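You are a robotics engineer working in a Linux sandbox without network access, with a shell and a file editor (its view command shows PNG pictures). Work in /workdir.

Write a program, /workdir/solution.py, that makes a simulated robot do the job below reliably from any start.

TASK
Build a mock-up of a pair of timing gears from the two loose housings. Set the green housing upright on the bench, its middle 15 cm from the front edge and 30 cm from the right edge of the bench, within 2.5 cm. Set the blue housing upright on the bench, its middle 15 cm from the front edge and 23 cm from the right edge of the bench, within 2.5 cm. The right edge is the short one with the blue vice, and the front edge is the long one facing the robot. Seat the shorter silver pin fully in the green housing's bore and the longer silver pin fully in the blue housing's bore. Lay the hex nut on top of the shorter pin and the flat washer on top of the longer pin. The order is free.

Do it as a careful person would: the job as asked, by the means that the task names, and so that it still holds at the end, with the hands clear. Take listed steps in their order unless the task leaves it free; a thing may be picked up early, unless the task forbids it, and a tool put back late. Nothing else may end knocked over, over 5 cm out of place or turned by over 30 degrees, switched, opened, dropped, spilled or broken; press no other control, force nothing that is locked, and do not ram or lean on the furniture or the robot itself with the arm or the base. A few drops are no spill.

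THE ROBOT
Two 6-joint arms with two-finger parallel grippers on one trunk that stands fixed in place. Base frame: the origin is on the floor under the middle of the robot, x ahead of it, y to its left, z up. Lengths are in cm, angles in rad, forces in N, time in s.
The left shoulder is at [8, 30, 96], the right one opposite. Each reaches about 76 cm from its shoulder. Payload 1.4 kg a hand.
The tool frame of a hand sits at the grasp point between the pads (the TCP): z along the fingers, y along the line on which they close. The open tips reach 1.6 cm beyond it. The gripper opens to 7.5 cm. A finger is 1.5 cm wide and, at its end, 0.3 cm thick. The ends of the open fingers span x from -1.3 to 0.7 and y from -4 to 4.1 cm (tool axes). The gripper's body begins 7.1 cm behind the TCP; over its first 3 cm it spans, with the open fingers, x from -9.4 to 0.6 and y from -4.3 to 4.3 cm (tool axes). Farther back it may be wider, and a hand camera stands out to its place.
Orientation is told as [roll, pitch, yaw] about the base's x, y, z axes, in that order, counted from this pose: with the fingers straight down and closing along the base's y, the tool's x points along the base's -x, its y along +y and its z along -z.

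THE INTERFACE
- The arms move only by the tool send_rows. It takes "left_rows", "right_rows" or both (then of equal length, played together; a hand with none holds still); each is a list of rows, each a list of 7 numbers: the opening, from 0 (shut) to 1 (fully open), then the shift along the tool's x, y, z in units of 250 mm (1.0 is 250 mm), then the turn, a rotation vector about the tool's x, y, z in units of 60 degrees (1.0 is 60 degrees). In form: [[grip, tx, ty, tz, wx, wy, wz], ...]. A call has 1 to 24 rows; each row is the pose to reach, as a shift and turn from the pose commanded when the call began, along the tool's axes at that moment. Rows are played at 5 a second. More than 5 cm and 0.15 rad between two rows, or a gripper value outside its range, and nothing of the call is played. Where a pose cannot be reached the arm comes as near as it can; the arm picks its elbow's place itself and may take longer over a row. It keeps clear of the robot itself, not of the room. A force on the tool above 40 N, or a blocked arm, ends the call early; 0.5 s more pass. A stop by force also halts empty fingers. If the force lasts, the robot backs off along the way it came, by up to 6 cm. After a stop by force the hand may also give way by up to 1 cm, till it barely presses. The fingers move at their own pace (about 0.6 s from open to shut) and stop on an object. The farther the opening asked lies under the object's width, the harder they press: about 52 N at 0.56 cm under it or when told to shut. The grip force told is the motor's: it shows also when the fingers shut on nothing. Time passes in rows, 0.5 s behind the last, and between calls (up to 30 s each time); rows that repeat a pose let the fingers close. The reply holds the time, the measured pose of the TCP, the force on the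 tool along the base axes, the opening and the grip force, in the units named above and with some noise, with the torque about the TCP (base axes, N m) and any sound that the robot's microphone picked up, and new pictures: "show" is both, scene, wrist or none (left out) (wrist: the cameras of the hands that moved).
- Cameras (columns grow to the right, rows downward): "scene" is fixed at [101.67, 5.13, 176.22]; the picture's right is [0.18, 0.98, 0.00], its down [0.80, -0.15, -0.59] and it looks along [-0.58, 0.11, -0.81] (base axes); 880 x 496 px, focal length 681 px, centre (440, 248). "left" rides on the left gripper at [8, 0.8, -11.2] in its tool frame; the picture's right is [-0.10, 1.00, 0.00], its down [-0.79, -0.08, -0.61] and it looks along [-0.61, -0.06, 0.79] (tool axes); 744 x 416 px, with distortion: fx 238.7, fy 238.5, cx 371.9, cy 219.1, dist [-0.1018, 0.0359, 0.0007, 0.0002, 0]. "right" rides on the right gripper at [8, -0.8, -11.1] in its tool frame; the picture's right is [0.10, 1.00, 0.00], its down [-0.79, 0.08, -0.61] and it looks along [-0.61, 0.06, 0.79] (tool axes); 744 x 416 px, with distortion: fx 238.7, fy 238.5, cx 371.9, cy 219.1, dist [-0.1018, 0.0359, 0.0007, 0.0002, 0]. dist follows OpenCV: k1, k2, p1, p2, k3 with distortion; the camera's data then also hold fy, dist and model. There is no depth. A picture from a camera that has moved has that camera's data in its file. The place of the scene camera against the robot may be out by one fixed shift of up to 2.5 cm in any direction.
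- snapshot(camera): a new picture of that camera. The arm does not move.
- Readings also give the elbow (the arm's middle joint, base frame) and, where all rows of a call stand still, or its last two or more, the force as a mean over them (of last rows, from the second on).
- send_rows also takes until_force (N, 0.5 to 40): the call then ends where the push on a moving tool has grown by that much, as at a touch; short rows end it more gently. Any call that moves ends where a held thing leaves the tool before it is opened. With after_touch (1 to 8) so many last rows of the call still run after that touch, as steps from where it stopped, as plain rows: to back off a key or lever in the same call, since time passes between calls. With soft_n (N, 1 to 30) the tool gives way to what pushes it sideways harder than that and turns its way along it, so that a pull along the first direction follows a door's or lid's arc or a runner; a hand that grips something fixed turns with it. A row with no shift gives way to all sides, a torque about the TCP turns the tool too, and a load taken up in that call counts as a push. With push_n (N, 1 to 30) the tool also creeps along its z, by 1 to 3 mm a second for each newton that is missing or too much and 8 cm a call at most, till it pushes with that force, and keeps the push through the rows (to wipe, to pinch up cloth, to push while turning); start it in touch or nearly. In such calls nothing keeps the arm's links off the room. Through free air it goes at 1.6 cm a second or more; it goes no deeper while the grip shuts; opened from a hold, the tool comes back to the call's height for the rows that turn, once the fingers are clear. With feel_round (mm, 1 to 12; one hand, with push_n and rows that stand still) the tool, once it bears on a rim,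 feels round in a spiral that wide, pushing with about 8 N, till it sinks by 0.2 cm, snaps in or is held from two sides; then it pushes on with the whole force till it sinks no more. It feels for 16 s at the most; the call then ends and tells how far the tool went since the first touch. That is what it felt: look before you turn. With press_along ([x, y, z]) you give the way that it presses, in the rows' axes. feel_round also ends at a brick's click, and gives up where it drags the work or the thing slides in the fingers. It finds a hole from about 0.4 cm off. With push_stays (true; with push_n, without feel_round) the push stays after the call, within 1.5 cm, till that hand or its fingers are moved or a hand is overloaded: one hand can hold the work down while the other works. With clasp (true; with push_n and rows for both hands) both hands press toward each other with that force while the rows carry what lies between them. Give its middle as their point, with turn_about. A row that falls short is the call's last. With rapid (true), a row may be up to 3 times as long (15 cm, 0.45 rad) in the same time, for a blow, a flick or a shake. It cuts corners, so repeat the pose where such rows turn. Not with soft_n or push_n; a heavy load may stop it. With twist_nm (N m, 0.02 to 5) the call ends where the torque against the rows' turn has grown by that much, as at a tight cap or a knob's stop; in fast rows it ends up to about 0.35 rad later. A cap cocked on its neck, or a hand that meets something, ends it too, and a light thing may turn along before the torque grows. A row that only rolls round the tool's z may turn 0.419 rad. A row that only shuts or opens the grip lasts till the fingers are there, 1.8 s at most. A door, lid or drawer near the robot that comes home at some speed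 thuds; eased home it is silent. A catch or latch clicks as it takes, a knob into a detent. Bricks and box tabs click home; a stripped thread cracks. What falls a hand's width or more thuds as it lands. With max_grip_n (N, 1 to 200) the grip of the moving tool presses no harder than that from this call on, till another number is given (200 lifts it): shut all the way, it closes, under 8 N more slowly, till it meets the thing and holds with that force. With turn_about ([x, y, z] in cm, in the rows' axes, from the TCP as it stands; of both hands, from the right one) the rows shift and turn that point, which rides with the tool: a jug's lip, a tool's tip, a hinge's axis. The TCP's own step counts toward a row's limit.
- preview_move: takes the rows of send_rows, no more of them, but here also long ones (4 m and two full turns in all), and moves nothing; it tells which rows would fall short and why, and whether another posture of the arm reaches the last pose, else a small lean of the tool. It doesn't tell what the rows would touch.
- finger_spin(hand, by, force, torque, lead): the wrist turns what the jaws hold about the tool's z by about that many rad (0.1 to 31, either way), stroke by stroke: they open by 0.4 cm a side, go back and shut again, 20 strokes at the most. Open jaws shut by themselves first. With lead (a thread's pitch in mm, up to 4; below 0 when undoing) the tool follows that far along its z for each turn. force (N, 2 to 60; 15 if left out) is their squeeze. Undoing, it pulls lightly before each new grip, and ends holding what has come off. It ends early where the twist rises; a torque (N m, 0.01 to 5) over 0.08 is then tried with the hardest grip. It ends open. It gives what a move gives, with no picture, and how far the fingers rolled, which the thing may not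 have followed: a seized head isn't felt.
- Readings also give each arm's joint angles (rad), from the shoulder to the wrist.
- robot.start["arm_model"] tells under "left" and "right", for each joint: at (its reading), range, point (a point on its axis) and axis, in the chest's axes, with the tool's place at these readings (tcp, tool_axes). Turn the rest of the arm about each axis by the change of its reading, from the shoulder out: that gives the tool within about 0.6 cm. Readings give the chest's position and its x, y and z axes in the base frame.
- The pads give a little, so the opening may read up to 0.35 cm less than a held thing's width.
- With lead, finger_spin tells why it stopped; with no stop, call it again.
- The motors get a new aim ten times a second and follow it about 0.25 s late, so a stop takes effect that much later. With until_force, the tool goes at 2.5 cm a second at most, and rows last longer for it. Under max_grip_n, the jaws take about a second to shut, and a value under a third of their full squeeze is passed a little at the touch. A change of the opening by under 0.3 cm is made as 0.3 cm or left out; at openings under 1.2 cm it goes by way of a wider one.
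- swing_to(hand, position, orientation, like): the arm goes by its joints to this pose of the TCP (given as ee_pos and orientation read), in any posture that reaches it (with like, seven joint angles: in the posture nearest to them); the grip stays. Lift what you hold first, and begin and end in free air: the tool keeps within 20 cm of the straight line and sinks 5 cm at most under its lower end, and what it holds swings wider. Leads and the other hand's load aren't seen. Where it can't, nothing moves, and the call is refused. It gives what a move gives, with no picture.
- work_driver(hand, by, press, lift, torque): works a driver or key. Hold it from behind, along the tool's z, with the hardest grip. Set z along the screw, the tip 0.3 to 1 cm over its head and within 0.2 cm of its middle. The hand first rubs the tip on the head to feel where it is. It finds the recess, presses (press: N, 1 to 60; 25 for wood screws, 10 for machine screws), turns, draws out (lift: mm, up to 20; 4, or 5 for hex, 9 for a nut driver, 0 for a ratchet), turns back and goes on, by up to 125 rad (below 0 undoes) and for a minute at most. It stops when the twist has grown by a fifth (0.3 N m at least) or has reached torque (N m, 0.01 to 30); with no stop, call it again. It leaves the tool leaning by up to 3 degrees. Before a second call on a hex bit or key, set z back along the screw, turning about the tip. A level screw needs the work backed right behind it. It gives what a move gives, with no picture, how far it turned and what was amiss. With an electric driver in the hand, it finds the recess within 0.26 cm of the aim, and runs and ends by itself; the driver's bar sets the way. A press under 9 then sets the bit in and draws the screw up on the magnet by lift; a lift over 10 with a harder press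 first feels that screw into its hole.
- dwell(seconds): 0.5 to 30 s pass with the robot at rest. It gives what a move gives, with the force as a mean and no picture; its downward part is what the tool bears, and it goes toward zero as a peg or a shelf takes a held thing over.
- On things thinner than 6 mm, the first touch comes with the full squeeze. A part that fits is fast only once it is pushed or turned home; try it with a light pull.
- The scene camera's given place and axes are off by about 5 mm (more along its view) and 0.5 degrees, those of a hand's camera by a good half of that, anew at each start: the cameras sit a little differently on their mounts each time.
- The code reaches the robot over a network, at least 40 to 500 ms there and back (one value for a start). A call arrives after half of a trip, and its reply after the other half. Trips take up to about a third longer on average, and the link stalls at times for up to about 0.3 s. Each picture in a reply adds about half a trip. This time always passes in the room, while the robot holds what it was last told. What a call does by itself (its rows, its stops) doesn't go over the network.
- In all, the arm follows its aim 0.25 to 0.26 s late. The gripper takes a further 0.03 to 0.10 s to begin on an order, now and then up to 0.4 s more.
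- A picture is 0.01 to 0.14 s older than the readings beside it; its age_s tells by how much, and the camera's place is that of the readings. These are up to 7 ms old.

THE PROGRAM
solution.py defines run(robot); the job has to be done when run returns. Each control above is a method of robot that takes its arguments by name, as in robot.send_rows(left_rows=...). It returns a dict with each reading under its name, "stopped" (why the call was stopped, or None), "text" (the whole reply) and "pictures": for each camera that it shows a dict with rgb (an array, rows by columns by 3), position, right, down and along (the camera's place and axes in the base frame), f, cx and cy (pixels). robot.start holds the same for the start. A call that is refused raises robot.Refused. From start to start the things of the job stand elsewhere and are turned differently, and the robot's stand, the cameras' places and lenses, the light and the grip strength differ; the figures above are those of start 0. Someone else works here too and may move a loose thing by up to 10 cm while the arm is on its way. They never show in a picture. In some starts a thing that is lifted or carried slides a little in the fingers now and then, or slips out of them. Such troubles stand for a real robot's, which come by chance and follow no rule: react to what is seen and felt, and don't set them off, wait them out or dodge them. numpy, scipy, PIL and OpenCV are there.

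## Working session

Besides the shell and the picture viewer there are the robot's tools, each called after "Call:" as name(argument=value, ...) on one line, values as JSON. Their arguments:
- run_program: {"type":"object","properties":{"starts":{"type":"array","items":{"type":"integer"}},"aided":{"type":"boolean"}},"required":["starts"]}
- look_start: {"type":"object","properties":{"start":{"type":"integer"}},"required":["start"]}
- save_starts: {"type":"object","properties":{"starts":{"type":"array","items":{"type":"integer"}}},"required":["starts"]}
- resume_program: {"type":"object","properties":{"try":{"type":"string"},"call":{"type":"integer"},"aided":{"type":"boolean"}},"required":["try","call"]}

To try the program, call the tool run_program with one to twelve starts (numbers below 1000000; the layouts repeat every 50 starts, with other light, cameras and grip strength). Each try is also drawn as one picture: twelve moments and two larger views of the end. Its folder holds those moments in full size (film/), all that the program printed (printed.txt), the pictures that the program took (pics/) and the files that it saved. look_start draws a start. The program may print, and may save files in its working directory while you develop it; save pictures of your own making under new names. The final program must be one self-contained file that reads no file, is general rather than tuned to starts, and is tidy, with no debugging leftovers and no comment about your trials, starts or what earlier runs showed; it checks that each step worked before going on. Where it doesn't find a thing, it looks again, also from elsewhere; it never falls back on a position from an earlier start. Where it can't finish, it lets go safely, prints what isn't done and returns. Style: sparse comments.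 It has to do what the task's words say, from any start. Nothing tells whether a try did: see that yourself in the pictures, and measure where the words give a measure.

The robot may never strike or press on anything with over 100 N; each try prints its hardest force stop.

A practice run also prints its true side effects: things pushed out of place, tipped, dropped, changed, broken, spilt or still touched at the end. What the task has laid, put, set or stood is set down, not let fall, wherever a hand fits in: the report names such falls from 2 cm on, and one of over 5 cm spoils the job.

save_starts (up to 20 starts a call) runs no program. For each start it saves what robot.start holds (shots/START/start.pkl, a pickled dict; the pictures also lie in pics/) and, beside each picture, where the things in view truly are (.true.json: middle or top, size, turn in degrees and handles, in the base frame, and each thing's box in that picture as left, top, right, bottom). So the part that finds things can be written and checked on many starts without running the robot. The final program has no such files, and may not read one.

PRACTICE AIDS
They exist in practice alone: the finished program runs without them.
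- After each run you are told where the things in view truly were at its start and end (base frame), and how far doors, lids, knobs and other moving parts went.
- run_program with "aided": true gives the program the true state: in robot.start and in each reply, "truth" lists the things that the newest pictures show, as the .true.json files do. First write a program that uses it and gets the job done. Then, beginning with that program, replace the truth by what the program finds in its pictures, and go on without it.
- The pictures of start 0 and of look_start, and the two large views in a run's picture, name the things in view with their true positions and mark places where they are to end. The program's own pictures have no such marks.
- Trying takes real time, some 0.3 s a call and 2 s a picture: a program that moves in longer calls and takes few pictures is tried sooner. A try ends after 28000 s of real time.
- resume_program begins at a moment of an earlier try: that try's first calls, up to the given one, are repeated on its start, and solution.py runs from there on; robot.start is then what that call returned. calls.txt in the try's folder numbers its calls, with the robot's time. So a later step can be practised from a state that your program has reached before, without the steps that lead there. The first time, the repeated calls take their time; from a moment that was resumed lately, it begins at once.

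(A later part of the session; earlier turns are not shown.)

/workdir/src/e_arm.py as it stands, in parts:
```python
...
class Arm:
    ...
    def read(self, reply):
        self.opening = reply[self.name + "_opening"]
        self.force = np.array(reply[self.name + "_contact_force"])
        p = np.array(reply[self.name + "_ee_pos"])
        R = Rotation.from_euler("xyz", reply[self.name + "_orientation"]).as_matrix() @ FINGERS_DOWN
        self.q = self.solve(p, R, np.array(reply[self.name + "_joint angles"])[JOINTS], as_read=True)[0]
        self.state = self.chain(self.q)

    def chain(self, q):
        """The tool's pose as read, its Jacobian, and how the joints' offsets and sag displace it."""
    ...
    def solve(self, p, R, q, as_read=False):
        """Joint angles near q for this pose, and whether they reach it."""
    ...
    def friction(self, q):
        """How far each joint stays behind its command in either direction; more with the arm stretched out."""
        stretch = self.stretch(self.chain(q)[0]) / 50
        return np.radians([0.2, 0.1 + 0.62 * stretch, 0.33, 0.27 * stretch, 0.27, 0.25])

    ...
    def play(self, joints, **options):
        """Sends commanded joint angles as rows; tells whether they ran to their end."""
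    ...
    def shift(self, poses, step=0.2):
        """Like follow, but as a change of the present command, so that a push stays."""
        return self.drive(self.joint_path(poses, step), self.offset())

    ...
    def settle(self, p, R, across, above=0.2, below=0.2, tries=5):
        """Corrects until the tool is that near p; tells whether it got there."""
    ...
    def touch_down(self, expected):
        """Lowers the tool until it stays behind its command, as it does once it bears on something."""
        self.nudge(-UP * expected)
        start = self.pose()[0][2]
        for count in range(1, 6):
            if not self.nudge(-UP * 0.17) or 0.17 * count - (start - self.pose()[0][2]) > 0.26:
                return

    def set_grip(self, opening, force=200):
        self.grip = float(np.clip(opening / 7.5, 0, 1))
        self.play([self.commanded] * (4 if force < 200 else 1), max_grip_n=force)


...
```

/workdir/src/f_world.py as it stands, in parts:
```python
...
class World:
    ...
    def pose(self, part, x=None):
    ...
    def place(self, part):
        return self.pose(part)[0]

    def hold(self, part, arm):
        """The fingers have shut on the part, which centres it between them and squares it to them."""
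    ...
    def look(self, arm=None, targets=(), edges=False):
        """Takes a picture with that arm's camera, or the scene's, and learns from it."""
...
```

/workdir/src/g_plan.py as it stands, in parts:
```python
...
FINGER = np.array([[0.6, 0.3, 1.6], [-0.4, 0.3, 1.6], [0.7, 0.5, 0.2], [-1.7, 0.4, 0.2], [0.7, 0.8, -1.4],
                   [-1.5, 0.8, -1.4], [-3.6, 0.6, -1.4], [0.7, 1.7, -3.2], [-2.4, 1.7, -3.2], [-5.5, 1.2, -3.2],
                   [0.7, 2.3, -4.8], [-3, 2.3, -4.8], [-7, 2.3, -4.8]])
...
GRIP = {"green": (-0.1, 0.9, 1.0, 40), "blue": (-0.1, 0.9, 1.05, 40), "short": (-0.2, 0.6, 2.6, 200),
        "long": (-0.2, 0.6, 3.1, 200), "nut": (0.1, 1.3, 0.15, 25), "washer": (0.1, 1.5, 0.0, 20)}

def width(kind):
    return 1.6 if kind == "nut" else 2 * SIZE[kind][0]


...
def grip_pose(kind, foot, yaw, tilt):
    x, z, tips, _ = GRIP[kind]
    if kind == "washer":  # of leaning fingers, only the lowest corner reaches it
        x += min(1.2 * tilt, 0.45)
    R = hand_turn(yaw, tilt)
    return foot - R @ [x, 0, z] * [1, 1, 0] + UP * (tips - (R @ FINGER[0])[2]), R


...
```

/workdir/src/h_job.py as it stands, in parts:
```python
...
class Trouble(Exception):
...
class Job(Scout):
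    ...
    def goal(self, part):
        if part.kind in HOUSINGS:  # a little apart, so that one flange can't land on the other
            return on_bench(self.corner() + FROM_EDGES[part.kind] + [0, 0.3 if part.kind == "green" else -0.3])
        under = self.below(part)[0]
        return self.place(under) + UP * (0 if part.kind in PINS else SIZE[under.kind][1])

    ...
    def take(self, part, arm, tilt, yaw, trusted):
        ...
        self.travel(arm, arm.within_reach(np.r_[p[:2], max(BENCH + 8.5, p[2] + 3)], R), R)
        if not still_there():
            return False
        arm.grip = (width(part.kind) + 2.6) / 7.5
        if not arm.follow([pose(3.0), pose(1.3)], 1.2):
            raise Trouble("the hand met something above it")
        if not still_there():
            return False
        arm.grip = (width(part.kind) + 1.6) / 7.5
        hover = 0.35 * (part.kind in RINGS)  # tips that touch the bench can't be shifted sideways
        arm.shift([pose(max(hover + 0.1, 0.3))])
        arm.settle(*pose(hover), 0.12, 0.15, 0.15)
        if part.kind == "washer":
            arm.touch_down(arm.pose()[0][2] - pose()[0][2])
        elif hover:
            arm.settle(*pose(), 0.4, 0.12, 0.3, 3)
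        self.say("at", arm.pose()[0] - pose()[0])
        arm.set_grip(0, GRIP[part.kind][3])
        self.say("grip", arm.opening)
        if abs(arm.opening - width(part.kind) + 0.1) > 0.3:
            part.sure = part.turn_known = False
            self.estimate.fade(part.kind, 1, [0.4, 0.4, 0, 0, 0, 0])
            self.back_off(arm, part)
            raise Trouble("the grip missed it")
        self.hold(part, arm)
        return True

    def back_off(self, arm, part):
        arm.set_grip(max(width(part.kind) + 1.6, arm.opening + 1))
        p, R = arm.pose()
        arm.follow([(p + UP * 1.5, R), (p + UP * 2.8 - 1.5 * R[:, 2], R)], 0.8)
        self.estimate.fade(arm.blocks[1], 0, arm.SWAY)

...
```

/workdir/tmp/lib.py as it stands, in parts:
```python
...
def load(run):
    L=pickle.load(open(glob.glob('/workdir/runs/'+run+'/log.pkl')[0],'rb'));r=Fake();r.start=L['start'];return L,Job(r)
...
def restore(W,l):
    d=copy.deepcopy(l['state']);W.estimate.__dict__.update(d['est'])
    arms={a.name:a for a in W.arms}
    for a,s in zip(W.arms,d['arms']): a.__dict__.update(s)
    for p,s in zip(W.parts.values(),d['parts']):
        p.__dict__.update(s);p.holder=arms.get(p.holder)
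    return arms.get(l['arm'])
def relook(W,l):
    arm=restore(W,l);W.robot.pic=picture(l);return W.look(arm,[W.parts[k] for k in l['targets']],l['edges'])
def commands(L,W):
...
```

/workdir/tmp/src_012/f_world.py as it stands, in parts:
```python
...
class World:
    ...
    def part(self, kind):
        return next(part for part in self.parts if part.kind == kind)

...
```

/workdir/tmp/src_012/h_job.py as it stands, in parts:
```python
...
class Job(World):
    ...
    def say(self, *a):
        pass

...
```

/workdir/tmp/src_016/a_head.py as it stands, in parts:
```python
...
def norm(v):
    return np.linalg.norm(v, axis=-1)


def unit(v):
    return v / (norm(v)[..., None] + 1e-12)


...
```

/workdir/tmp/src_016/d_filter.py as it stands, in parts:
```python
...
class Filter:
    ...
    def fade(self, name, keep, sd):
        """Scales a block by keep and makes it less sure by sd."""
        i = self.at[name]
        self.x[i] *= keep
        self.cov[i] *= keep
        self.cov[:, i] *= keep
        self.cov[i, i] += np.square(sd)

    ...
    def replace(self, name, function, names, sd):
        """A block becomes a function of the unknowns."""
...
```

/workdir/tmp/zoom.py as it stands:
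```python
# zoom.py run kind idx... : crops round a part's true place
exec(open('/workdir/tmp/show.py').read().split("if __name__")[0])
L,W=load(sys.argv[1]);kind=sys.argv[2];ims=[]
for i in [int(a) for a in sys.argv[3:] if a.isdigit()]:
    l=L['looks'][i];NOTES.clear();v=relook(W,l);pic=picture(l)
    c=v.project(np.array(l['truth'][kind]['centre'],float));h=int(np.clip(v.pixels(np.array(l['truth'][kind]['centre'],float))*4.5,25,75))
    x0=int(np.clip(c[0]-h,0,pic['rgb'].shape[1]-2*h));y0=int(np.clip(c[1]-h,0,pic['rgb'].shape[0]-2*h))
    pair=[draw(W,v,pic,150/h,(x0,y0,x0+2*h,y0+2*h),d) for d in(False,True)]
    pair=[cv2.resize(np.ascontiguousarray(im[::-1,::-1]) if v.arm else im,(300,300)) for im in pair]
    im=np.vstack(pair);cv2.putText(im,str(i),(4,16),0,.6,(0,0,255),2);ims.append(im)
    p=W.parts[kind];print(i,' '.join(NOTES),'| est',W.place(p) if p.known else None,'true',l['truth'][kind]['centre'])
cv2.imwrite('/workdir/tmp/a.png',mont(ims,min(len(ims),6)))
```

Call:
resume_program(try="019_start52", call=171, aided=true)

```text
start 52: the program ran to its end; ended at 313 s after 5 calls; force stops 0; side effects: washer is still touched; picture: runs/020_start52/film.png
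truly, at the start (base frame, cm): spare bearing housing middle [55.8, 14.7, 83.0], turned 85.0 degrees; right bench top top [56.0, 29.0, 82.0], turned -90.0 degrees; chipped bearing housing middle [53.6, -15.6, 83.1], turned 158.0 degrees; short aluminium pin middle [62.9, 23.2, 84.4], turned 9.0 degrees; bore top [55.8, 14.7, 82.0], turned 105.0 degrees; aluminium pin middle [64.4, -6.1, 84.8], turned 74.0 degrees; bore top [53.6, -15.6, 82.0], turned 146.0 degrees; nut middle [47.7, 6.6, 82.4], turned -155.0 degrees; washer middle [43.8, -8.2, 82.1], turned 174.0 degrees; vice jaw middle [80.0, -28.7, 88.4], slid to 0.0 (shut 0.0, open 8.0); vice screw bar middle [80.0, -37.5, 86.6], turned to 0.0 degrees (shut 0.0, open 200.0)
truly, at the end (base frame, cm): spare bearing housing middle [56.9, -0.9, 83.0], turned 70.0 degrees; right bench top top [56.0, 29.0, 82.0], turned -90.0 degrees; chipped bearing housing middle [56.8, -8.2, 83.1], turned 164.0 degrees; short aluminium pin middle [56.9, -1.0, 84.4], turned -16.0 degrees; bore top [56.9, -0.9, 82.0], turned 90.0 degrees; aluminium pin middle [56.8, -8.3, 84.8], turned 74.0 degrees; bore top [56.8, -8.2, 82.0], turned 152.0 degrees; nut middle [57.1, -1.1, 87.2], turned -151.0 degrees; washer middle [43.8, -8.1, 82.1], turned 173.0 degrees; sponge middle [74.0, 8.0, 83.6]; parts scale tare button middle [71.4, 20.5, 83.9], slid to -0.0 (shut 0.0, open 0.2); vice jaw middle [80.0, -28.7, 88.4], slid to 0.0 (shut 0.0, open 8.0); spray bottle middle [86.0, -6.0, 95.5], turned -70.0 degrees
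truly, parts that move: vice jaw slides from 0 (shut) to 80 (open) mm: 0 at the start, 0 to 0 on the way, 0 at the end; vice screw bar turns from 0 (shut) to 200 (open) degrees: 0 at the start, 0 to 0 on the way, 0 at the end; spray bottle trigger turns from 0 (shut) to 20 (open) degrees: -0 at the start, -0 to -0 on the way, -0 at the end; parts scale tare button slides from 0 (shut) to 2 (open) mm: -0 at the start, -0 to -0 on the way, -0 at the end
start [43.96, -8.23, 83.65] F [-3.9, -1.8, 3.9] open 4.0 0.1 ([43.8, -8.2, 82.1], 0)
3.4 [44.09, -8.2, 83.67] F [-3.5, -1.1, 4.0] open 3.38 0.0 ([43.8, -8.2, 82.1], 0)
3.0 [44.1, -8.19, 83.66] F [-4.0, -2.3, 3.6] open 2.99 0.3 ([43.8, -8.2, 82.1], 0)
2.7 [44.11, -8.18, 83.66] F [-4.7, -2.1, 3.0] open 2.68 0.1 ([43.8, -8.2, 82.1], 0)
2.4 [44.12, -8.18, 83.66] F [-4.5, -2.4, 4.1] open 2.39 0.0 ([43.7, -8.1, 82.1], 0)
shut [44.15, -8.12, 83.65] F [-5.5, -2.4, 4.1] open 2.27 16.7 ([43.8, -8.1, 82.1], 0)
```

```bash
cd /workdir && cat > solution.py <<'E'
import numpy as np
def run(robot):
    def tell(tag,r):
        w=[t for t in r.get('truth',[]) if t['name']=='washer']
        print(tag,r['time'],r['right_ee_pos'],'F',r['right_contact_force'],'open',r['right_opening'],r['right_grasp_force'],w and (w[0]['centre'],w[0].get('tilt')),r['text'][-150:] if 'sound' in r['text'] else '')
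    tell('start',robot.start)
    tell('shut',robot.send_rows(right_rows=[[0,0,0,0,0,0,0]]*4,show='none',max_grip_n=20))
E
python3 - <<'E'
import pickle
L=pickle.load(open('/workdir/runs/019_start52/log.pkl','rb'))
for i in (170,171):
    n,kw,rep,T=L['calls'][i];print(kw);print(rep['text'])
E
```

```text
{'right_rows': [[0.5333333333333333, 1.2552191211241497e-06, 3.173384987248639e-08, 4.099069007489584e-06, -7.808197433540565e-08, 1.3970504345987188e-06, 1.3094729369329955e-08], [0.5333333333333333, 0.0010414629642574694, 2.1070839225347937e-05, 0.003962087201526449, -6.559008038410344e-05, 0.00117354422842817, 1.0999777532543573e-05], [0.5333333333333333, 0.0017405227702551038, 3.54157190956201e-05, 0.006600053087988911, -0.00010926329088109955, 0.001954949645460935, 1.832398870586964e-05]], 'show': 'none'}
time: 306.6
left_ee_pos: [27.5, 32.9, 99.9]
left_orientation: [-0.024, -0.129, -0.007]
left_contact_force: [2.2, -0.3, 1.1]
left_torque: [0.0, -0.04, 0.02]
left_opening: 7.51
left_grasp_force: 0.1
left_joint angles: [-0.138, -0.155, 0.0, 1.88, 1.293, 1.527, -0.145]
left_elbow: [3.9, 29.71, 122.1]
right_ee_pos: [43.97, -8.25, 83.64]
right_orientation: [-0.003, -0.243, 0.576]
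right_contact_force: [-3.2, -1.7, 3.4]
right_torque: [0.06, 0.0, 0.01]
right_opening: 4.0
right_grasp_force: 0.1
right_joint angles: [0.522, 0.675, 0.0, 1.482, 0.742, 1.562, -0.052]
right_elbow: [22.01, -20.81, 116.6]
right joints allow a turn about the tool's z of: [2.094, -2.094]
chest position: [-0.03, 0.01, 95.98]
chest axes: [[1.0, 0.0, 0.0001], [0.0, 1.0, 0.0], [-0.0001, 0.0, 1.0]]
{'right_rows': [[0.0, 0.0, 0.0, 0.0, 0.0, 0.0, 0.0], [0.0, 0.0, 0.0, 0.0, 0.0, 0.0, 0.0], [0.0, 0.0, 0.0, 0.0, 0.0, 0.0, 0.0], [0.0, 0.0, 0.0, 0.0, 0.0, 0.0, 0.0]], 'show': 'none', 'max_grip_n': 20}
time: 310.3
left_ee_pos: [27.48, 32.91, 99.89]
left_orientation: [-0.024, -0.129, -0.007]
left_contact_force: [1.7, 0.0, 0.1]
left_mean force: [2.2, -0.27, 0.84]
left_torque: [0.0, -0.01, 0.04]
left_opening: 7.51
left_grasp_force: 0.1
left_joint angles: [-0.14, -0.157, 0.0, 1.88, 1.293, 1.527, -0.145]
left_elbow: [3.9, 29.71, 122.1]
right_ee_pos: [44.35, -8.03, 83.64]
right_orientation: [-0.005, -0.257, 0.576]
right_contact_force: [0.8, 1.7, 5.3]
right_mean force: [-1.7, -0.77, 3.49]
right_torque: [0.0, 0.05, 0.01]
right_opening: 0.0
right_grasp_force: 14.0
right_joint angles: [0.522, 0.679, 0.0, 1.477, 0.728, 1.562, -0.052]
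right_elbow: [22.09, -20.72, 116.5]
right joints allow a turn about the tool's z of: [2.094, -2.094]
chest position: [-0.03, 0.01, 95.98]
chest axes: [[1.0, 0.0, 0.0001], [0.0, 1.0, 0.0], [-0.0001, 0.0, 1.0]]
heard: thud, thud, thud
```

Call:
resume_program(try="019_start52", call=171, aided=true)

```text
start 52: the program ran to its end; ended at 310 s after 1 calls; force stops 0; side effects: washer on the floor; washer was dropped, not set down; picture: runs/021_start52/film.png
truly, at the start (base frame, cm): spare bearing housing middle [55.8, 14.7, 83.0], turned 85.0 degrees; right bench top top [56.0, 29.0, 82.0], turned -90.0 degrees; chipped bearing housing middle [53.6, -15.6, 83.1], turned 158.0 degrees; short aluminium pin middle [62.9, 23.2, 84.4], turned 9.0 degrees; bore top [55.8, 14.7, 82.0], turned 105.0 degrees; aluminium pin middle [64.4, -6.1, 84.8], turned 74.0 degrees; bore top [53.6, -15.6, 82.0], turned 146.0 degrees; nut middle [47.7, 6.6, 82.4], turned -155.0 degrees; washer middle [43.8, -8.2, 82.1], turned 174.0 degrees; vice jaw middle [80.0, -28.7, 88.4], slid to 0.0 (shut 0.0, open 8.0); vice screw bar middle [80.0, -37.5, 86.6], turned to 0.0 degrees (shut 0.0, open 200.0)
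truly, at the end (base frame, cm): spare bearing housing middle [56.9, -0.9, 83.0], turned 70.0 degrees; right bench top top [56.0, 29.0, 82.0], turned -90.0 degrees; chipped bearing housing middle [56.8, -8.2, 83.1], turned 164.0 degrees; short aluminium pin middle [56.9, -1.0, 84.4], turned -16.0 degrees; bore top [56.9, -0.9, 82.0], turned 90.0 degrees; aluminium pin middle [56.8, -8.3, 84.8], turned 74.0 degrees; bore top [56.8, -8.2, 82.0], turned 152.0 degrees; nut middle [57.1, -1.1, 87.2], turned -151.0 degrees; sponge middle [74.0, 8.0, 83.6]; parts scale tare button middle [71.4, 20.5, 83.9], slid to -0.0 (shut 0.0, open 0.2); vice jaw middle [80.0, -28.7, 88.4], slid to 0.0 (shut 0.0, open 8.0); spray bottle middle [86.0, -6.0, 95.5], turned -70.0 degrees
truly, parts that move: vice jaw slides from 0 (shut) to 80 (open) mm: 0 at the start, 0 to 0 on the way, 0 at the end; vice screw bar turns from 0 (shut) to 200 (open) degrees: 0 at the start, 0 to 0 on the way, 0 at the end; parts scale tare button slides from 0 (shut) to 2 (open) mm: -0 at the start, -0 to -0 on the way, -0 at the end
start 306.6 [43.96, -8.23, 83.65] F [-3.9, -1.8, 3.9] open 4.0 0.1 ([43.8, -8.2, 82.1], 0) 
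shut 310.2 [44.34, -8.05, 83.67] F [0.5, 0.9, 5.0] open 0.0 14.1 ([96.4, 14.8, 0.1], 0)
```

```bash
cd /workdir && cat > dev/exp_w.py <<'E'
import pickle
np.set_printoptions(precision=2,suppress=True)
def run(robot):
    L=pickle.load(open('/workdir/runs/RUN/log.pkl','rb'))
    class R:
        start=L['start']
        def send_rows(s,**k):
            s.last=robot.send_rows(**k);return s.last
        def snapshot(s,**k):
            s.last=robot.snapshot(**k);return s.last
    r=R();r.last=robot.start;W=Job(r);arm=W.arms[0]
    l=[l for l in L['looks'] if l['call']<=CALL][-1]
    W.estimate.__dict__.update(l['state']['est'])
    arm.sag=l['state']['arms'][0]['sag']
    q=arm.q.copy();p0,R0=arm.chain(q)[:2]
    for n,kw,rep,T in L['calls'][:CALL]:
        for row in kw.get('right_rows',[]):
            p,Rr=p0+R0@np.array(row[1:4])*25,R0@rot(np.array(row[4:])*np.pi/3);q=arm.solve(p,Rr,q,as_read=True)[0]
        if 'right_rows' in kw: p0,R0=p,Rr
    arm.commanded=q;arm.read(robot.start);arm.grip=4/7.5
    arm.slack=np.clip(q-arm.q-arm.sag,-arm.friction(q),arm.friction(q))
    def T():
        w=[t for t in r.last.get('truth',[]) if t['name']=='washer'];return np.array(w[0]['centre'],float) if w else np.zeros(3)
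    P,Rr=arm.pose();ref=P-T();out=unit(-Rr[:,0]*[1,1,0])
    for dx,how in TRIALS:
        arm.set_grip(4.0)
        arm.shift([(arm.pose()[0]+UP*1.5,Rr)]);goal=T()*[1,1,0]+UP*82.1+ref+out*dx
        arm.shift([(goal+UP*.55,Rr)]);arm.settle(goal+UP*.45,Rr,.08,.15,.15)
        arm.touch_down(arm.pose()[0][2]-goal[2])
        if 'relax' in how:
            arm.slack=arm.slack*[0,1,0,0,0,0];arm.play([arm.q+arm.sag+arm.slack]);arm.slack=arm.commanded-arm.q-arm.sag
        a,t0=arm.pose()[0],T();f=arm.force
        if 'step' in how:
            arm.set_grip(2.7)
        arm.set_grip(0,int(how.split()[0]))
        o=arm.opening
        print(how,'x %.2f z %.2f'%(.37+(a-t0-ref)@out,a[2]-goal[2]),'F',f,'hand %.2f'%((arm.pose()[0]-a)@out),'open',o,'washer',(T()-t0)@out,r.last['time'])
        if abs(T()[2]-82.1)>1: break
E
mk(){ cat src/[a-z]_*.py > solution.py; echo "CALL=$2;TRIALS=$3" >> solution.py; sed "s/RUN/$1/" dev/exp_w.py >> solution.py; }
declare -f mk > dev/mk.sh
mk 019_start52 171 "[(dx,h) for dx in (0,-.2,-.4,-.6,.15,.3,.45,.6,.8) for h in ('4 step relax',)]"
```

```text
(no output)
```

Call:
resume_program(try="019_start52", call=171, aided=true)

```text
start 52: the program ran to its end; ended at 456 s after 106 calls; force stops 0; side effects: washer on the floor; picture: runs/022_start52/film.png
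truly, at the start (base frame, cm): spare bearing housing middle [55.8, 14.7, 83.0], turned 85.0 degrees; right bench top top [56.0, 29.0, 82.0], turned -90.0 degrees; chipped bearing housing middle [53.6, -15.6, 83.1], turned 158.0 degrees; short aluminium pin middle [62.9, 23.2, 84.4], turned 9.0 degrees; bore top [55.8, 14.7, 82.0], turned 105.0 degrees; aluminium pin middle [64.4, -6.1, 84.8], turned 74.0 degrees; bore top [53.6, -15.6, 82.0], turned 146.0 degrees; nut middle [47.7, 6.6, 82.4], turned -155.0 degrees; washer middle [43.8, -8.2, 82.1], turned 174.0 degrees; vice jaw middle [80.0, -28.7, 88.4], slid to 0.0 (shut 0.0, open 8.0); vice screw bar middle [80.0, -37.5, 86.6], turned to 0.0 degrees (shut 0.0, open 200.0)
truly, at the end (base frame, cm): spare bearing housing middle [56.9, -0.9, 83.0], turned 70.0 degrees; right bench top top [56.0, 29.0, 82.0], turned -90.0 degrees; chipped bearing housing middle [56.8, -8.2, 83.1], turned 164.0 degrees; short aluminium pin middle [56.9, -1.0, 84.4], turned -16.0 degrees; bore top [56.9, -0.9, 82.0], turned 90.0 degrees; aluminium pin middle [56.8, -8.3, 84.8], turned 74.0 degrees; bore top [56.8, -8.2, 82.0], turned 152.0 degrees; nut middle [57.1, -1.1, 87.2], turned -151.0 degrees; washer middle [47.2, -0.2, 0.1], turned 141.0 degrees; sponge middle [74.0, 8.0, 83.6]; parts scale tare button middle [71.4, 20.5, 83.9], slid to -0.0 (shut 0.0, open 0.2); vice jaw middle [80.0, -28.7, 88.4], slid to 0.0 (shut 0.0, open 8.0); spray bottle middle [86.0, -6.0, 95.5], turned -70.0 degrees
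truly, parts that move: vice jaw slides from 0 (shut) to 80 (open) mm: 0 at the start, 0 to 0 on the way, 0 at the end; vice screw bar turns from 0 (shut) to 200 (open) degrees: 0 at the start, 0 to 0 on the way, 0 at the end; parts scale tare button slides from 0 (shut) to 2 (open) mm: -0 at the start, -0 to -0 on the way, -0 at the end
4 step relax x 0.50 z 0.06 F [3.  0.8 0.8] hand -0.00 open 2.34 washer -0.035842804188471376 324.3
4 step relax x 0.26 z 0.01 F [-3.6 -2.1 -0.1] hand 0.08 open 2.29 washer 0.13680385004766435 342.4
4 step relax x 0.12 z -0.01 F [-3.4 -3.   0.4] hand 0.06 open 2.29 washer 0.0 364.8
4 step relax x -0.09 z 0.00 F [-3.8 -2.8  0.6] hand 0.01 open 2.29 washer -0.035842804188471376 385.9
4 step relax x 0.77 z 0.00 F [-3.5 -3.   1.7] hand 0.11 open 2.29 washer 0.05048052292959694 400.3
4 step relax x 0.78 z 0.00 F [-4.8 -3.6  0.3] hand 0.10 open 2.27 washer -0.03584280418847751 420.7
4 step relax x 0.88 z 0.00 F [-2.8 -0.8  0.1] hand 0.17 open 0.0 washer -0.7915476628037793 439.4
4 step relax x 1.08 z -0.01 F [-5.  -2.5  0.2] hand 0.13 open 0.0 washer 7.685226658774151 456.1
```

```bash
cd /workdir && python3 - <<'E'
s=open('dev/exp_w.py').read()
s=s.replace("""        o=arm.opening
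""","""        o=arm.opening
        if o>2:
            arm.set_grip(0,20);o=(o,arm.opening);d=(T()-t0)@out;b=arm.pose()[0]
            arm.shift([(b+UP*1.5,Rr)]);w=[t for t in r.last['truth'] if t['name']=='washer'][0];o=(*o,'moved %.2f'%d,'lifted',w['centre'][2],w.get('tilt'),arm.opening);arm.shift([(b,Rr)])
""")
open('dev/exp_w.py','w').write(s)
E
. dev/mk.sh; mk 019_start52 171 "[(dx,h) for dx in (-.3,-.45,-.55,-.65,-.75,-.85,-.95,-1.1,-1.25) for h in ('4 step relax',)]"
```

```text
(no output)
```

Call:
resume_program(try="019_start52", call=171, aided=true)

```text
start 52: the program ran to its end; ended at 522 s after 144 calls; force stops 0; side effects: washer is still touched; picture: runs/023_start52/film.png
truly, at the start (base frame, cm): spare bearing housing middle [55.8, 14.7, 83.0], turned 85.0 degrees; right bench top top [56.0, 29.0, 82.0], turned -90.0 degrees; chipped bearing housing middle [53.6, -15.6, 83.1], turned 158.0 degrees; short aluminium pin middle [62.9, 23.2, 84.4], turned 9.0 degrees; bore top [55.8, 14.7, 82.0], turned 105.0 degrees; aluminium pin middle [64.4, -6.1, 84.8], turned 74.0 degrees; bore top [53.6, -15.6, 82.0], turned 146.0 degrees; nut middle [47.7, 6.6, 82.4], turned -155.0 degrees; washer middle [43.8, -8.2, 82.1], turned 174.0 degrees; vice jaw middle [80.0, -28.7, 88.4], slid to 0.0 (shut 0.0, open 8.0); vice screw bar middle [80.0, -37.5, 86.6], turned to 0.0 degrees (shut 0.0, open 200.0)
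truly, at the end (base frame, cm): spare bearing housing middle [56.9, -0.9, 83.0], turned 70.0 degrees; right bench top top [56.0, 29.0, 82.0], turned -90.0 degrees; chipped bearing housing middle [56.8, -8.2, 83.1], turned 164.0 degrees; short aluminium pin middle [56.9, -1.0, 84.4], turned -16.0 degrees; bore top [56.9, -0.9, 82.0], turned 90.0 degrees; aluminium pin middle [56.8, -8.3, 84.8], turned 74.0 degrees; bore top [56.8, -8.2, 82.0], turned 152.0 degrees; nut middle [57.1, -1.1, 87.2], turned -151.0 degrees; washer middle [43.8, -6.5, 82.1], turned 164.0 degrees; sponge middle [74.0, 8.0, 83.6]; parts scale tare button middle [71.4, 20.5, 83.9], slid to -0.0 (shut 0.0, open 0.2); vice jaw middle [80.0, -28.7, 88.4], slid to 0.0 (shut 0.0, open 8.0); spray bottle middle [86.0, -6.0, 95.5], turned -70.0 degrees
truly, parts that move: vice jaw slides from 0 (shut) to 80 (open) mm: 0 at the start, 0 to 0 on the way, 0 at the end; vice screw bar turns from 0 (shut) to 200 (open) degrees: 0 at the start, 0 to 0 on the way, 0 at the end; parts scale tare button slides from 0 (shut) to 2 (open) mm: -0 at the start, -0 to -0 on the way, -0 at the end
4 step relax x 0.14 z 0.02 F [ 0.1 -0.3  1.4] hand 0.01 open (2.29, 2.25, 'moved 0.19', 'lifted', 83.5, 1, 2.25) washer 0.23776489590686348 332.0
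4 step relax x -0.11 z 0.04 F [-2.8 -0.8  1.2] hand 0.04 open (2.29, 2.25, 'moved 0.00', 'lifted', 83.4, 1, 2.25) washer 0.05048052292959694 352.3
4 step relax x -0.12 z 0.02 F [-5.1 -4.2 -0.1] hand 0.11 open (2.29, 2.23, 'moved 0.14', 'lifted', 83.4, 0, 2.23) washer 0.13680385004767048 380.4
4 step relax x -0.20 z -0.01 F [-3.6 -1.8  0.8] hand 0.10 open (2.27, 2.23, 'moved 0.05', 'lifted', 83.3, 0, 2.23) washer 0.10096104585919344 407.4
4 step relax x -0.41 z 0.00 F [-1.  -0.7  0.2] hand 0.15 open (2.27, 2.23, 'moved 0.05', 'lifted', 82.1, 0, 0.0) washer 0.15144156878878992 432.2
4 step relax x -0.35 z 0.01 F [-2.7 -2.8  0.4] hand 0.03 open (2.29, 2.23, 'moved -0.09', 'lifted', 83.8, 0, 2.23) washer -0.086323327118074 460.9
4 step relax x -0.26 z 0.00 F [-5.1 -4.7 -0.8] hand 0.11 open (2.27, 2.23, 'moved 0.01', 'lifted', 83.5, 0, 2.23) washer 0.06511824167071638 487.5
4 step relax x -0.67 z 0.01 F [-4.6 -3.6 -0.8] hand 0.12 open 0.0 washer 0.20192209171838643 503.4
4 step relax x -0.71 z 0.04 F [-4.2 -3.4  0.2] hand 0.07 open 0.0 washer 0.10096104585919344 522.3
```

```bash
cd /workdir && python3 - <<'E'
s=open('src/g_plan.py').read()
s=s.replace('''"washer": (0.1, 1.5, 0.0, 20)}''','''"washer": (0.1, 1.6, 0.0, 20)}''')
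s=s.replace('''        x += min(1.2 * tilt, 0.45)
''','''        x = max(x, 0.6 - 0.12 / np.sin(tilt))
''')
open('src/g_plan.py','w').write(s)
s=open('src/e_arm.py').read()
s=s.replace('''        """Lowers the tool until it stays behind its command, as it does once it bears on something."""
''','''        """Lowers the tool until it stays behind its command, as it does once it bears on something, and eases off."""
''')
s=s.replace('''> 0.26:
                return
''','''> 0.26:
                break
        slack = self.slack * [0, 1, 0, 0, 0, 0]
        self.play([self.q + self.sag + slack])
        self.slack = slack
''')
open('src/e_arm.py','w').write(s)
s=open('src/h_job.py').read()
a=s.index("        arm.grip = (width(part.kind) + 1.6) / 7.5\n");b=s.index("        self.hold(part, arm)\n")
s=s[:a]+'''        arm.grip = (width(part.kind) + 1.6) / 7.5
        if part.kind == "washer":
            self.straddle(part, arm, pose)
        else:
            hover = 0.35 * (part.kind == "nut")  # tips that touch the bench can't be shifted sideways
            arm.shift([pose(max(hover + 0.1, 0.3))])
            arm.settle(*pose(hover), 0.12, 0.15, 0.15)
            arm.settle(*pose(), 0.4, 0.12, 0.3, 3)
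        self.say("at", arm.pose()[0] - pose()[0])
        for force in [4] * (part.kind == "washer") + [GRIP[part.kind][3]]:  # a hard first touch can flick it away
            arm.set_grip(0, force)
            self.say("grip", arm.opening)
            if abs(arm.opening - width(part.kind) + 0.1) > 0.3:
                part.sure = part.turn_known = False
                self.estimate.fade(part.kind, 1, [0.4, 0.4, 0, 0, 0, 0])
                self.back_off(arm, part)
                raise Trouble("the grip missed it")
'''+s[b:]
s=s.replace('''    def back_off(self, arm, part):
''','''    def straddle(self, part, arm, pose):
        """Stands the fingertips on the bench close beside a flat part, and checks that it lies right between them."""
        def tips(x):
            p, R = arm.pose(x)
            return (p + R @ FINGER[0])[2:] - BENCH - 0.05

        for _ in range(3):
            arm.grip = (width(part.kind) + 1.6) / 7.5
            arm.shift([pose(0.6)])
            arm.settle(*pose(0.5), 0.12, 0.15, 0.15)
            arm.touch_down(arm.pose()[0][2] - pose()[0][2])
            self.say("touch", tips(self.estimate.x), arm.pose()[0] - pose()[0])
            self.estimate.x, self.estimate.cov = self.estimate.fit(tips, arm.blocks, self.estimate.x, 0.1)
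            arm.set_grip(width(part.kind) + 0.6)
            self.look(arm, [part])
            if norm((arm.pose()[0] - pose()[0])[:2]) < 0.28:
                return
            arm.shift([(arm.pose()[0] + UP * 0.9, pose()[1])])
        arm.touch_down(0.9)

    def back_off(self, arm, part):
''')
open('src/h_job.py','w').write(s)
E
./build.sh dev; for r in 019_start53 019_start55 019_start61 019_start62 019_start51; do echo $r; awk '/plan nut None/{f=1} /plan washer/{f=0} f' runs/$r/out.txt | grep -A4 -B3 ' down ' | cut -c1-150 | head -7; done
```

```text
019_start53
144 leg 6 4.50 | T [-4.  -3.3] z1.70 tilt 2
     L43 l bl 0.79/1.3 gr 0.77/0.8 lo 0.55/0.4 sh 0.69/1.3 nu 0.69/0.7 wa 0.68/0.5 jump [-0.08 -0.3   0.02]
     L44 l bl 0.76/0.4 gr 0.82/0.1 lo 0.60/0.4 sh 0.69/1.1 nu 0.67/0.1 wa 0.68/0.7 jump [-0.05 -0.03 -0.02]
151 down [ 0.   -0.06  0.14] | T [ 0.4 -0.1] z4.80 tilt 2
     L45 l bl 0.80/0.9 gr 0.84/1.2 lo 0.66/0.3 sh 0.66/0.8 nu 0.71/2.0 wa 0.71/0.2 jump [ 0.05 -0.04 -0.  ]
154 left [ 0.54 -0.16  0.  ] True | T [ 0.4 -0.1] z4.80 tilt 0
     L46 s bl 0.82/0.5 gr 0.82/0.2 lo 0.77/0.8 sh 0.48/0.8 nu 0.71/0.7 wa 0.81/0.5 edges [ 0.03 -0.05] [11  4] jump 
019_start55
173 leg 5 4.45 | T [2.6 4.9] z1.60 tilt 1
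     L48 l bl 0.77/0.4 gr 0.85/0.8 lo 0.62/0.6 sh 0.64/0.8 nu 0.68/0.9 wa 0.55/2.0 jump [ 0.17  0.13 -0.02]
     L49 l bl 0.74/1.2 gr 0.85/0.9 lo 0.71/1.2 sh 0.60/0.1 nu 0.68/0.2 wa 0.55/1.2 jump [-0.03  0.04 -0.14]
180 down [ 0.1  -0.05  0.14] | T [ 0.1 -0.5] z4.90 tilt 1
     L50 l bl 0.77/0.4 gr 0.84/0.6 lo 0.44/1.0 sh 0.54/1.7 nu 0.66/2.0 wa 0.54/1.2 jump [-0.   -0.21 -0.09]
183 left [ 0.25 -0.5   0.  ] True | T [ 0.1 -0.5] z4.80 tilt 0
     L51 s bl 0.53/1.3 gr 0.69/0.8 lo 0.68/1.5 sh 0.60/0.5 nu 0.61/0.9 wa 0.86/0.5 edges [ 0.01 -0.  ] [11  4] jump 
019_start61
160 leg 6 4.54 | T [-4.3 -2.8] z1.50 tilt 0
     L49 r bl 0.66/0.5 gr 0.82/0.4 lo 0.86/1.9 sh 0.62/1.8 nu 0.62/0.5 jump [-0.03  0.24 -0.11]
     L50 r bl 0.72/2.0 gr 0.87/0.1 lo 0.88/1.7 sh 0.62/1.0 nu 0.57/0.4 jump [-0.02  0.01 -0.07]
170 down [-0.27 -0.06  0.07] | T [-0.3 -0.2] z4.90 tilt 1
     L51 r bl 0.77/1.6 gr 0.86/0.1 lo 0.83/1.6 sh 0.64/2.5 nu 0.78/0.9 jump [ 0.03  0.05 -0.06]
173 left [-0.19 -0.14  0.  ] True | T [-0.3 -0.2] z4.80 tilt 0
     L52 s bl 0.81/0.3 gr 0.71/0.5 lo 0.72/0.5 sh 0.58/0.5 nu 0.60/0.8 wa 0.87/0.0 edges [ 0.03 -0.05] [9 4] jump 
019_start62
152 leg 6 4.60 | T [-5.3 -0.2] z1.50 tilt 0
     L46 l bl 0.77/1.5 gr 0.87/1.9 lo 0.60/1.5 sh 0.65/0.9 nu 0.73/0.3 jump [-0.12 -0.21  0.18]
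     L47 l bl 0.80/0.5 gr 0.90/0.3 lo 0.60/0.5 sh 0.73/1.1 nu 0.72/0.4 jump [ 0.03 -0.03 -0.06]
163 down [ 0.05 -0.28  0.12] | T [ 0.4 -0.2] z4.80 tilt 0
     L48 l bl 0.80/1.6 gr 0.87/0.2 lo 0.69/0.6 sh 0.52/0.8 nu 0.72/1.2 wa 0.47/1.1 jump [0.08 0.02 0.1 ]
166 left [ 0.49 -0.29  0.  ] True | T [ 0.4 -0.2] z4.80 tilt 0
     L49 s bl 0.63/0.9 gr 0.76/1.0 lo 0.70/1.2 sh 0.60/0.5 nu 0.59/0.6 wa 0.82/0.1 edges [0.01 0.  ] [11  4] jump 
019_start51
171 leg 5 4.42 | T [-3.7 -3.3] z1.70 tilt 0
     L49 l bl 0.77/1.6 gr 0.89/2.1 lo 0.65/0.4 sh 0.59/0.5 nu 0.67/0.5 jump [-0.03 -0.3   0.12]
     L50 l bl 0.78/0.1 gr 0.83/0.4 lo 0.68/0.9 sh 0.68/0.2 nu 0.67/0.2 jump [-0.06  0.04 -0.06]
179 down [-0.17 -0.06  0.05] | T [0.  0.1] z4.80 tilt 1
     L51 l bl 0.77/0.5 gr 0.86/0.4 lo 0.63/0.5 sh 0.64/1.2 nu 0.66/2.2 jump [ 0.05 -0.13 -0.03]
182 left [0.22 0.14 0.  ] True | T [0.1 0.3] z4.80 tilt 0
     L52 s bl 0.69/0.1 gr 0.83/0.4 lo 0.77/0.4 sh 0.51/1.1 nu 0.54/0.5 wa 0.70/0.9 edges [ 0. -0.] [6 4] jump 
```

```bash
cd /workdir && cat > tmp/t3.py <<'E'
# t3.py run a b kind: estimated and true place of a held part against what it goes on
exec(open('/workdir/tmp/lib.py').read())
run=sys.argv[1];a,b=int(sys.argv[2]),int(sys.argv[3]);kind=sys.argv[4]
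L,W=load(run)
for c in commands(L,W):
    if a<=c['i']<=b:
        k=[k for k,l in enumerate(L['looks']) if l['call']<c['i']][-1]
        arm=[x for x in W.arms if x.name==c['arm']][0];restore(W,L['looks'][k+1]);arm.state=arm.chain(c['q'])
        if not W.parts[kind].holder: relook(W,L['looks'][k]);arm.state=arm.chain(c['q'])
        p,R=arm.pose();pc=arm.pose(state=arm.chain(c['Q'][-1]))[0];u=GOES_ON[kind];o=unit(-R[:,0]*[1,1,0]);B=np.array([o,np.cross(UP,o),UP])
        T=np.array(c['T'][kind][0])-c['T'][u][0]-UP*(SIZE[kind][1]+SIZE[u][1])/2
        print(c['i'],'L%d'%k,'est',B@(W.place(W.parts[kind])-W.goal(W.parts[kind])),'true',B@T,'cmd-act',B@(pc-p),'in hand',W.estimate.x[W.estimate.at[kind]][:3])
E
python3 tmp/t3.py 019_start53 145 152 nut; python3 tmp/t3.py 019_start55 174 181 nut;python3 tmp/t3.py 019_start62 153 164 nut; python3 tmp/zoom.py 019_start53 short 43 44 45
```

```text
145 L42 est [-1.29 -4.89  1.16] true [-1.17 -5.07  1.1 ] cmd-act [0.28 0.04 1.11] in hand [ 0.42 -0.    1.9 ]
146 L42 est [ 0.16 -0.04  1.41] true [ 0.38 -0.35  1.1 ] cmd-act [-0.08  0.17 -0.33] in hand [ 0.42 -0.    1.9 ]
148 L43 est [-0.17  0.06  0.42] true [-0.08 -0.06  0.2 ] cmd-act [0.07 0.3  0.18] in hand [0.53 0.02 1.96]
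150 L44 est [-0.03  0.02  0.34] true [0.3 0.1 0.2] cmd-act [-0.02  0.29 -0.57] in hand [0.52 0.02 1.97]
151 L44 est [ 0.05 -0.1   0.14] true [ 0.38  0.16 -0.  ] cmd-act [-0.04  0.02 -0.64] in hand [0.52 0.02 1.97]
152 L44 est [ 0.03 -0.1   0.04] true [ 0.38  0.16 -0.  ] cmd-act [-0.03  0.02 -0.55] in hand [0.52 0.02 1.97]
174 L47 est [-0.02  5.32  1.05] true [0.33 5.4  0.9 ] cmd-act [ 0.18 -0.25  1.35] in hand [0.29 0.   1.91]
175 L47 est [0.   0.1  1.29] true [0.32 0.25 1.2 ] cmd-act [-0.01 -0.36 -0.33] in hand [0.29 0.   1.91]
177 L48 est [-0.18 -0.08  0.49] true [ 0.13 -0.16  0.1 ] cmd-act [ 0.3  -0.31  0.94] in hand [0.17 0.   1.81]
179 L49 est [ 0.01 -0.05  0.28] true [ 0.25 -0.31  0.2 ] cmd-act [ 0.18  0.13 -0.  ] in hand [0.15 0.   1.82]
180 L49 est [0.12 0.05 0.12] true [ 0.39 -0.33  0.1 ] cmd-act [ 0.02  0.09 -0.53] in hand [0.15 0.   1.82]
181 L49 est [0.14 0.09 0.07] true [ 0.39 -0.33 -0.  ] cmd-act [-0.    0.04 -0.48] in hand [0.15 0.   1.82]
153 L45 est [-2.95 -4.34  1.25] true [-2.96 -4.4   1.1 ] cmd-act [0.19 0.08 0.98] in hand [0.38 0.   1.93]
154 L45 est [-0.01 -0.04  1.33] true [ 0.1 -0.3  1.4] cmd-act [ 0.05  0.19 -0.27] in hand [0.38 0.   1.93]
156 L46 est [ 0.02 -0.03  0.54] true [0.  0.  0.4] cmd-act [-0.05  0.14 -0.63] in hand [ 0.35 -0.01  1.92]
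158 L47 est [-0.11  0.03  0.2 ] true [0.08 0.06 0.1 ] cmd-act [ 0.07  0.1  -0.34] in hand [ 0.34 -0.01  1.92]
159 L47 est [-0.02 -0.16  0.41] true [0.16 0.12 0.3 ] cmd-act [ 0.26 -0.1   0.93] in hand [ 0.34 -0.01  1.92]
160 L47 est [0.09 0.15 0.48] true [0.24 0.18 0.3 ] cmd-act [0.19 0.07 0.74] in hand [ 0.34 -0.01  1.92]
161 L47 est [-0.05 -0.11  0.51] true [0.1 0.2 0.3] cmd-act [ 0.08 -0.22  0.77] in hand [ 0.34 -0.01  1.92]
162 L47 est [-0.    0.12  0.49] true [0.1 0.2 0.3] cmd-act [ 0.31 -0.04  0.57] in hand [ 0.34 -0.01  1.92]
163 L47 est [ 0.23 -0.27  0.15] true [ 0.44  0.08 -0.  ] cmd-act [ 0.   -0.19 -0.47] in hand [ 0.34 -0.01  1.92]
164 L47 est [ 0.3  -0.27  0.14] true [ 0.44  0.08 -0.  ] cmd-act [-0.06 -0.19 -0.46] in hand [ 0.34 -0.01  1.92]
43 bl 0.79/1.3 gr 0.77/0.8 lo 0.55/0.4 sh 0.69/1.3 nu 0.69/0.7 wa 0.68/0.5 | est [47.42 -0.29 82.  ] true [47.1, -0.8, 84.4]
44 bl 0.76/0.4 gr 0.82/0.1 lo 0.60/0.4 sh 0.69/1.1 nu 0.67/0.1 wa 0.68/0.7 | est [47.6 -0.4 82. ] true [47.1, -0.8, 84.4]
45 bl 0.80/0.9 gr 0.84/1.2 lo 0.66/0.3 sh 0.66/0.8 nu 0.71/2.0 wa 0.71/0.2 | est [47.43 -0.28 82.  ] true [47.1, -0.8, 84.4]
```

View /workdir/tmp/a.png

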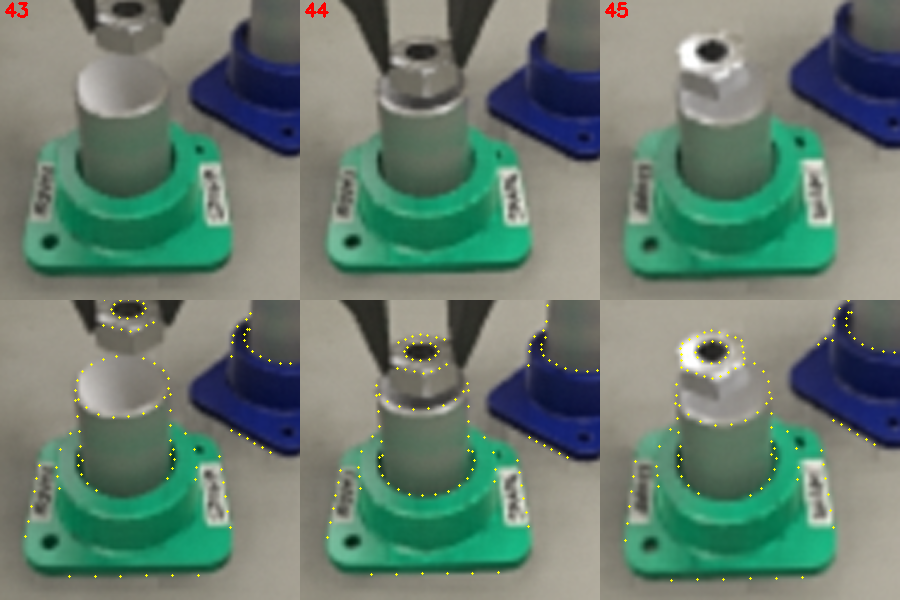

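```bash
cd /workdir && cat > tmp/bias.py <<'E'
exec(open('/workdir/tmp/lib.py').read())
A={'left':[],'right':[]};F={k:[] for k in RINGS}
for d in sorted(glob.glob('/workdir/runs/'+sys.argv[1]+'_*/log.pkl')):
    L,W=load(d.split('/')[-2]);l=L['looks'][-1];e=l['state']['est']
    for a in A: A[a].append(e['x'][e['at'][a+' camera']]*[57,57,57,1,1,1])
    T=L['calls'][-1][3]
    for k in RINGS:
        hs=[l for l in L['looks'] if [p for p in l['state']['parts'] if p['kind']==k and p['holder']]]
        if hs and T[k][0][2]>85:
            restore(W,hs[-1]);arm=W.parts[k].holder;R=arm.pose()[1];o=unit(-R[:,0]*[1,1,0]);dd=np.array(T[k][0])-T[GOES_ON[k]][0];F[k].append([dd@o,dd@np.cross(UP,o)*(1 if arm.name=='left' else -1)])
for a,v in {**A,**F}.items(): print(a,len(v),'mean',np.mean(v,0),'sd',np.std(v,0))
E
python3 tmp/bias.py '01[5-9]'; python3 tmp/bias.py '01[89]'
```

```text
left 34 mean [-0.03  0.1   0.07 -0.06 -0.05  0.09] sd [0.12 0.27 0.15 0.25 0.18 0.3 ]
right 34 mean [-0.   -0.05 -0.03  0.01  0.   -0.09] sd [0.2  0.24 0.14 0.27 0.2  0.31]
nut 34 mean [0.04 0.01] sd [0.19 0.13]
washer 33 mean [-0.07 -0.02] sd [0.18 0.13]
left 14 mean [-0.03  0.1   0.11  0.01 -0.06 -0.03] sd [0.15 0.19 0.15 0.3  0.14 0.29]
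right 14 mean [ 0.06 -0.07 -0.02  0.06  0.   -0.11] sd [0.22 0.19 0.13 0.29 0.17 0.37]
nut 14 mean [0.11 0.  ] sd [0.22 0.16]
washer 13 mean [-0.06 -0.  ] sd [0.15 0.14]
```

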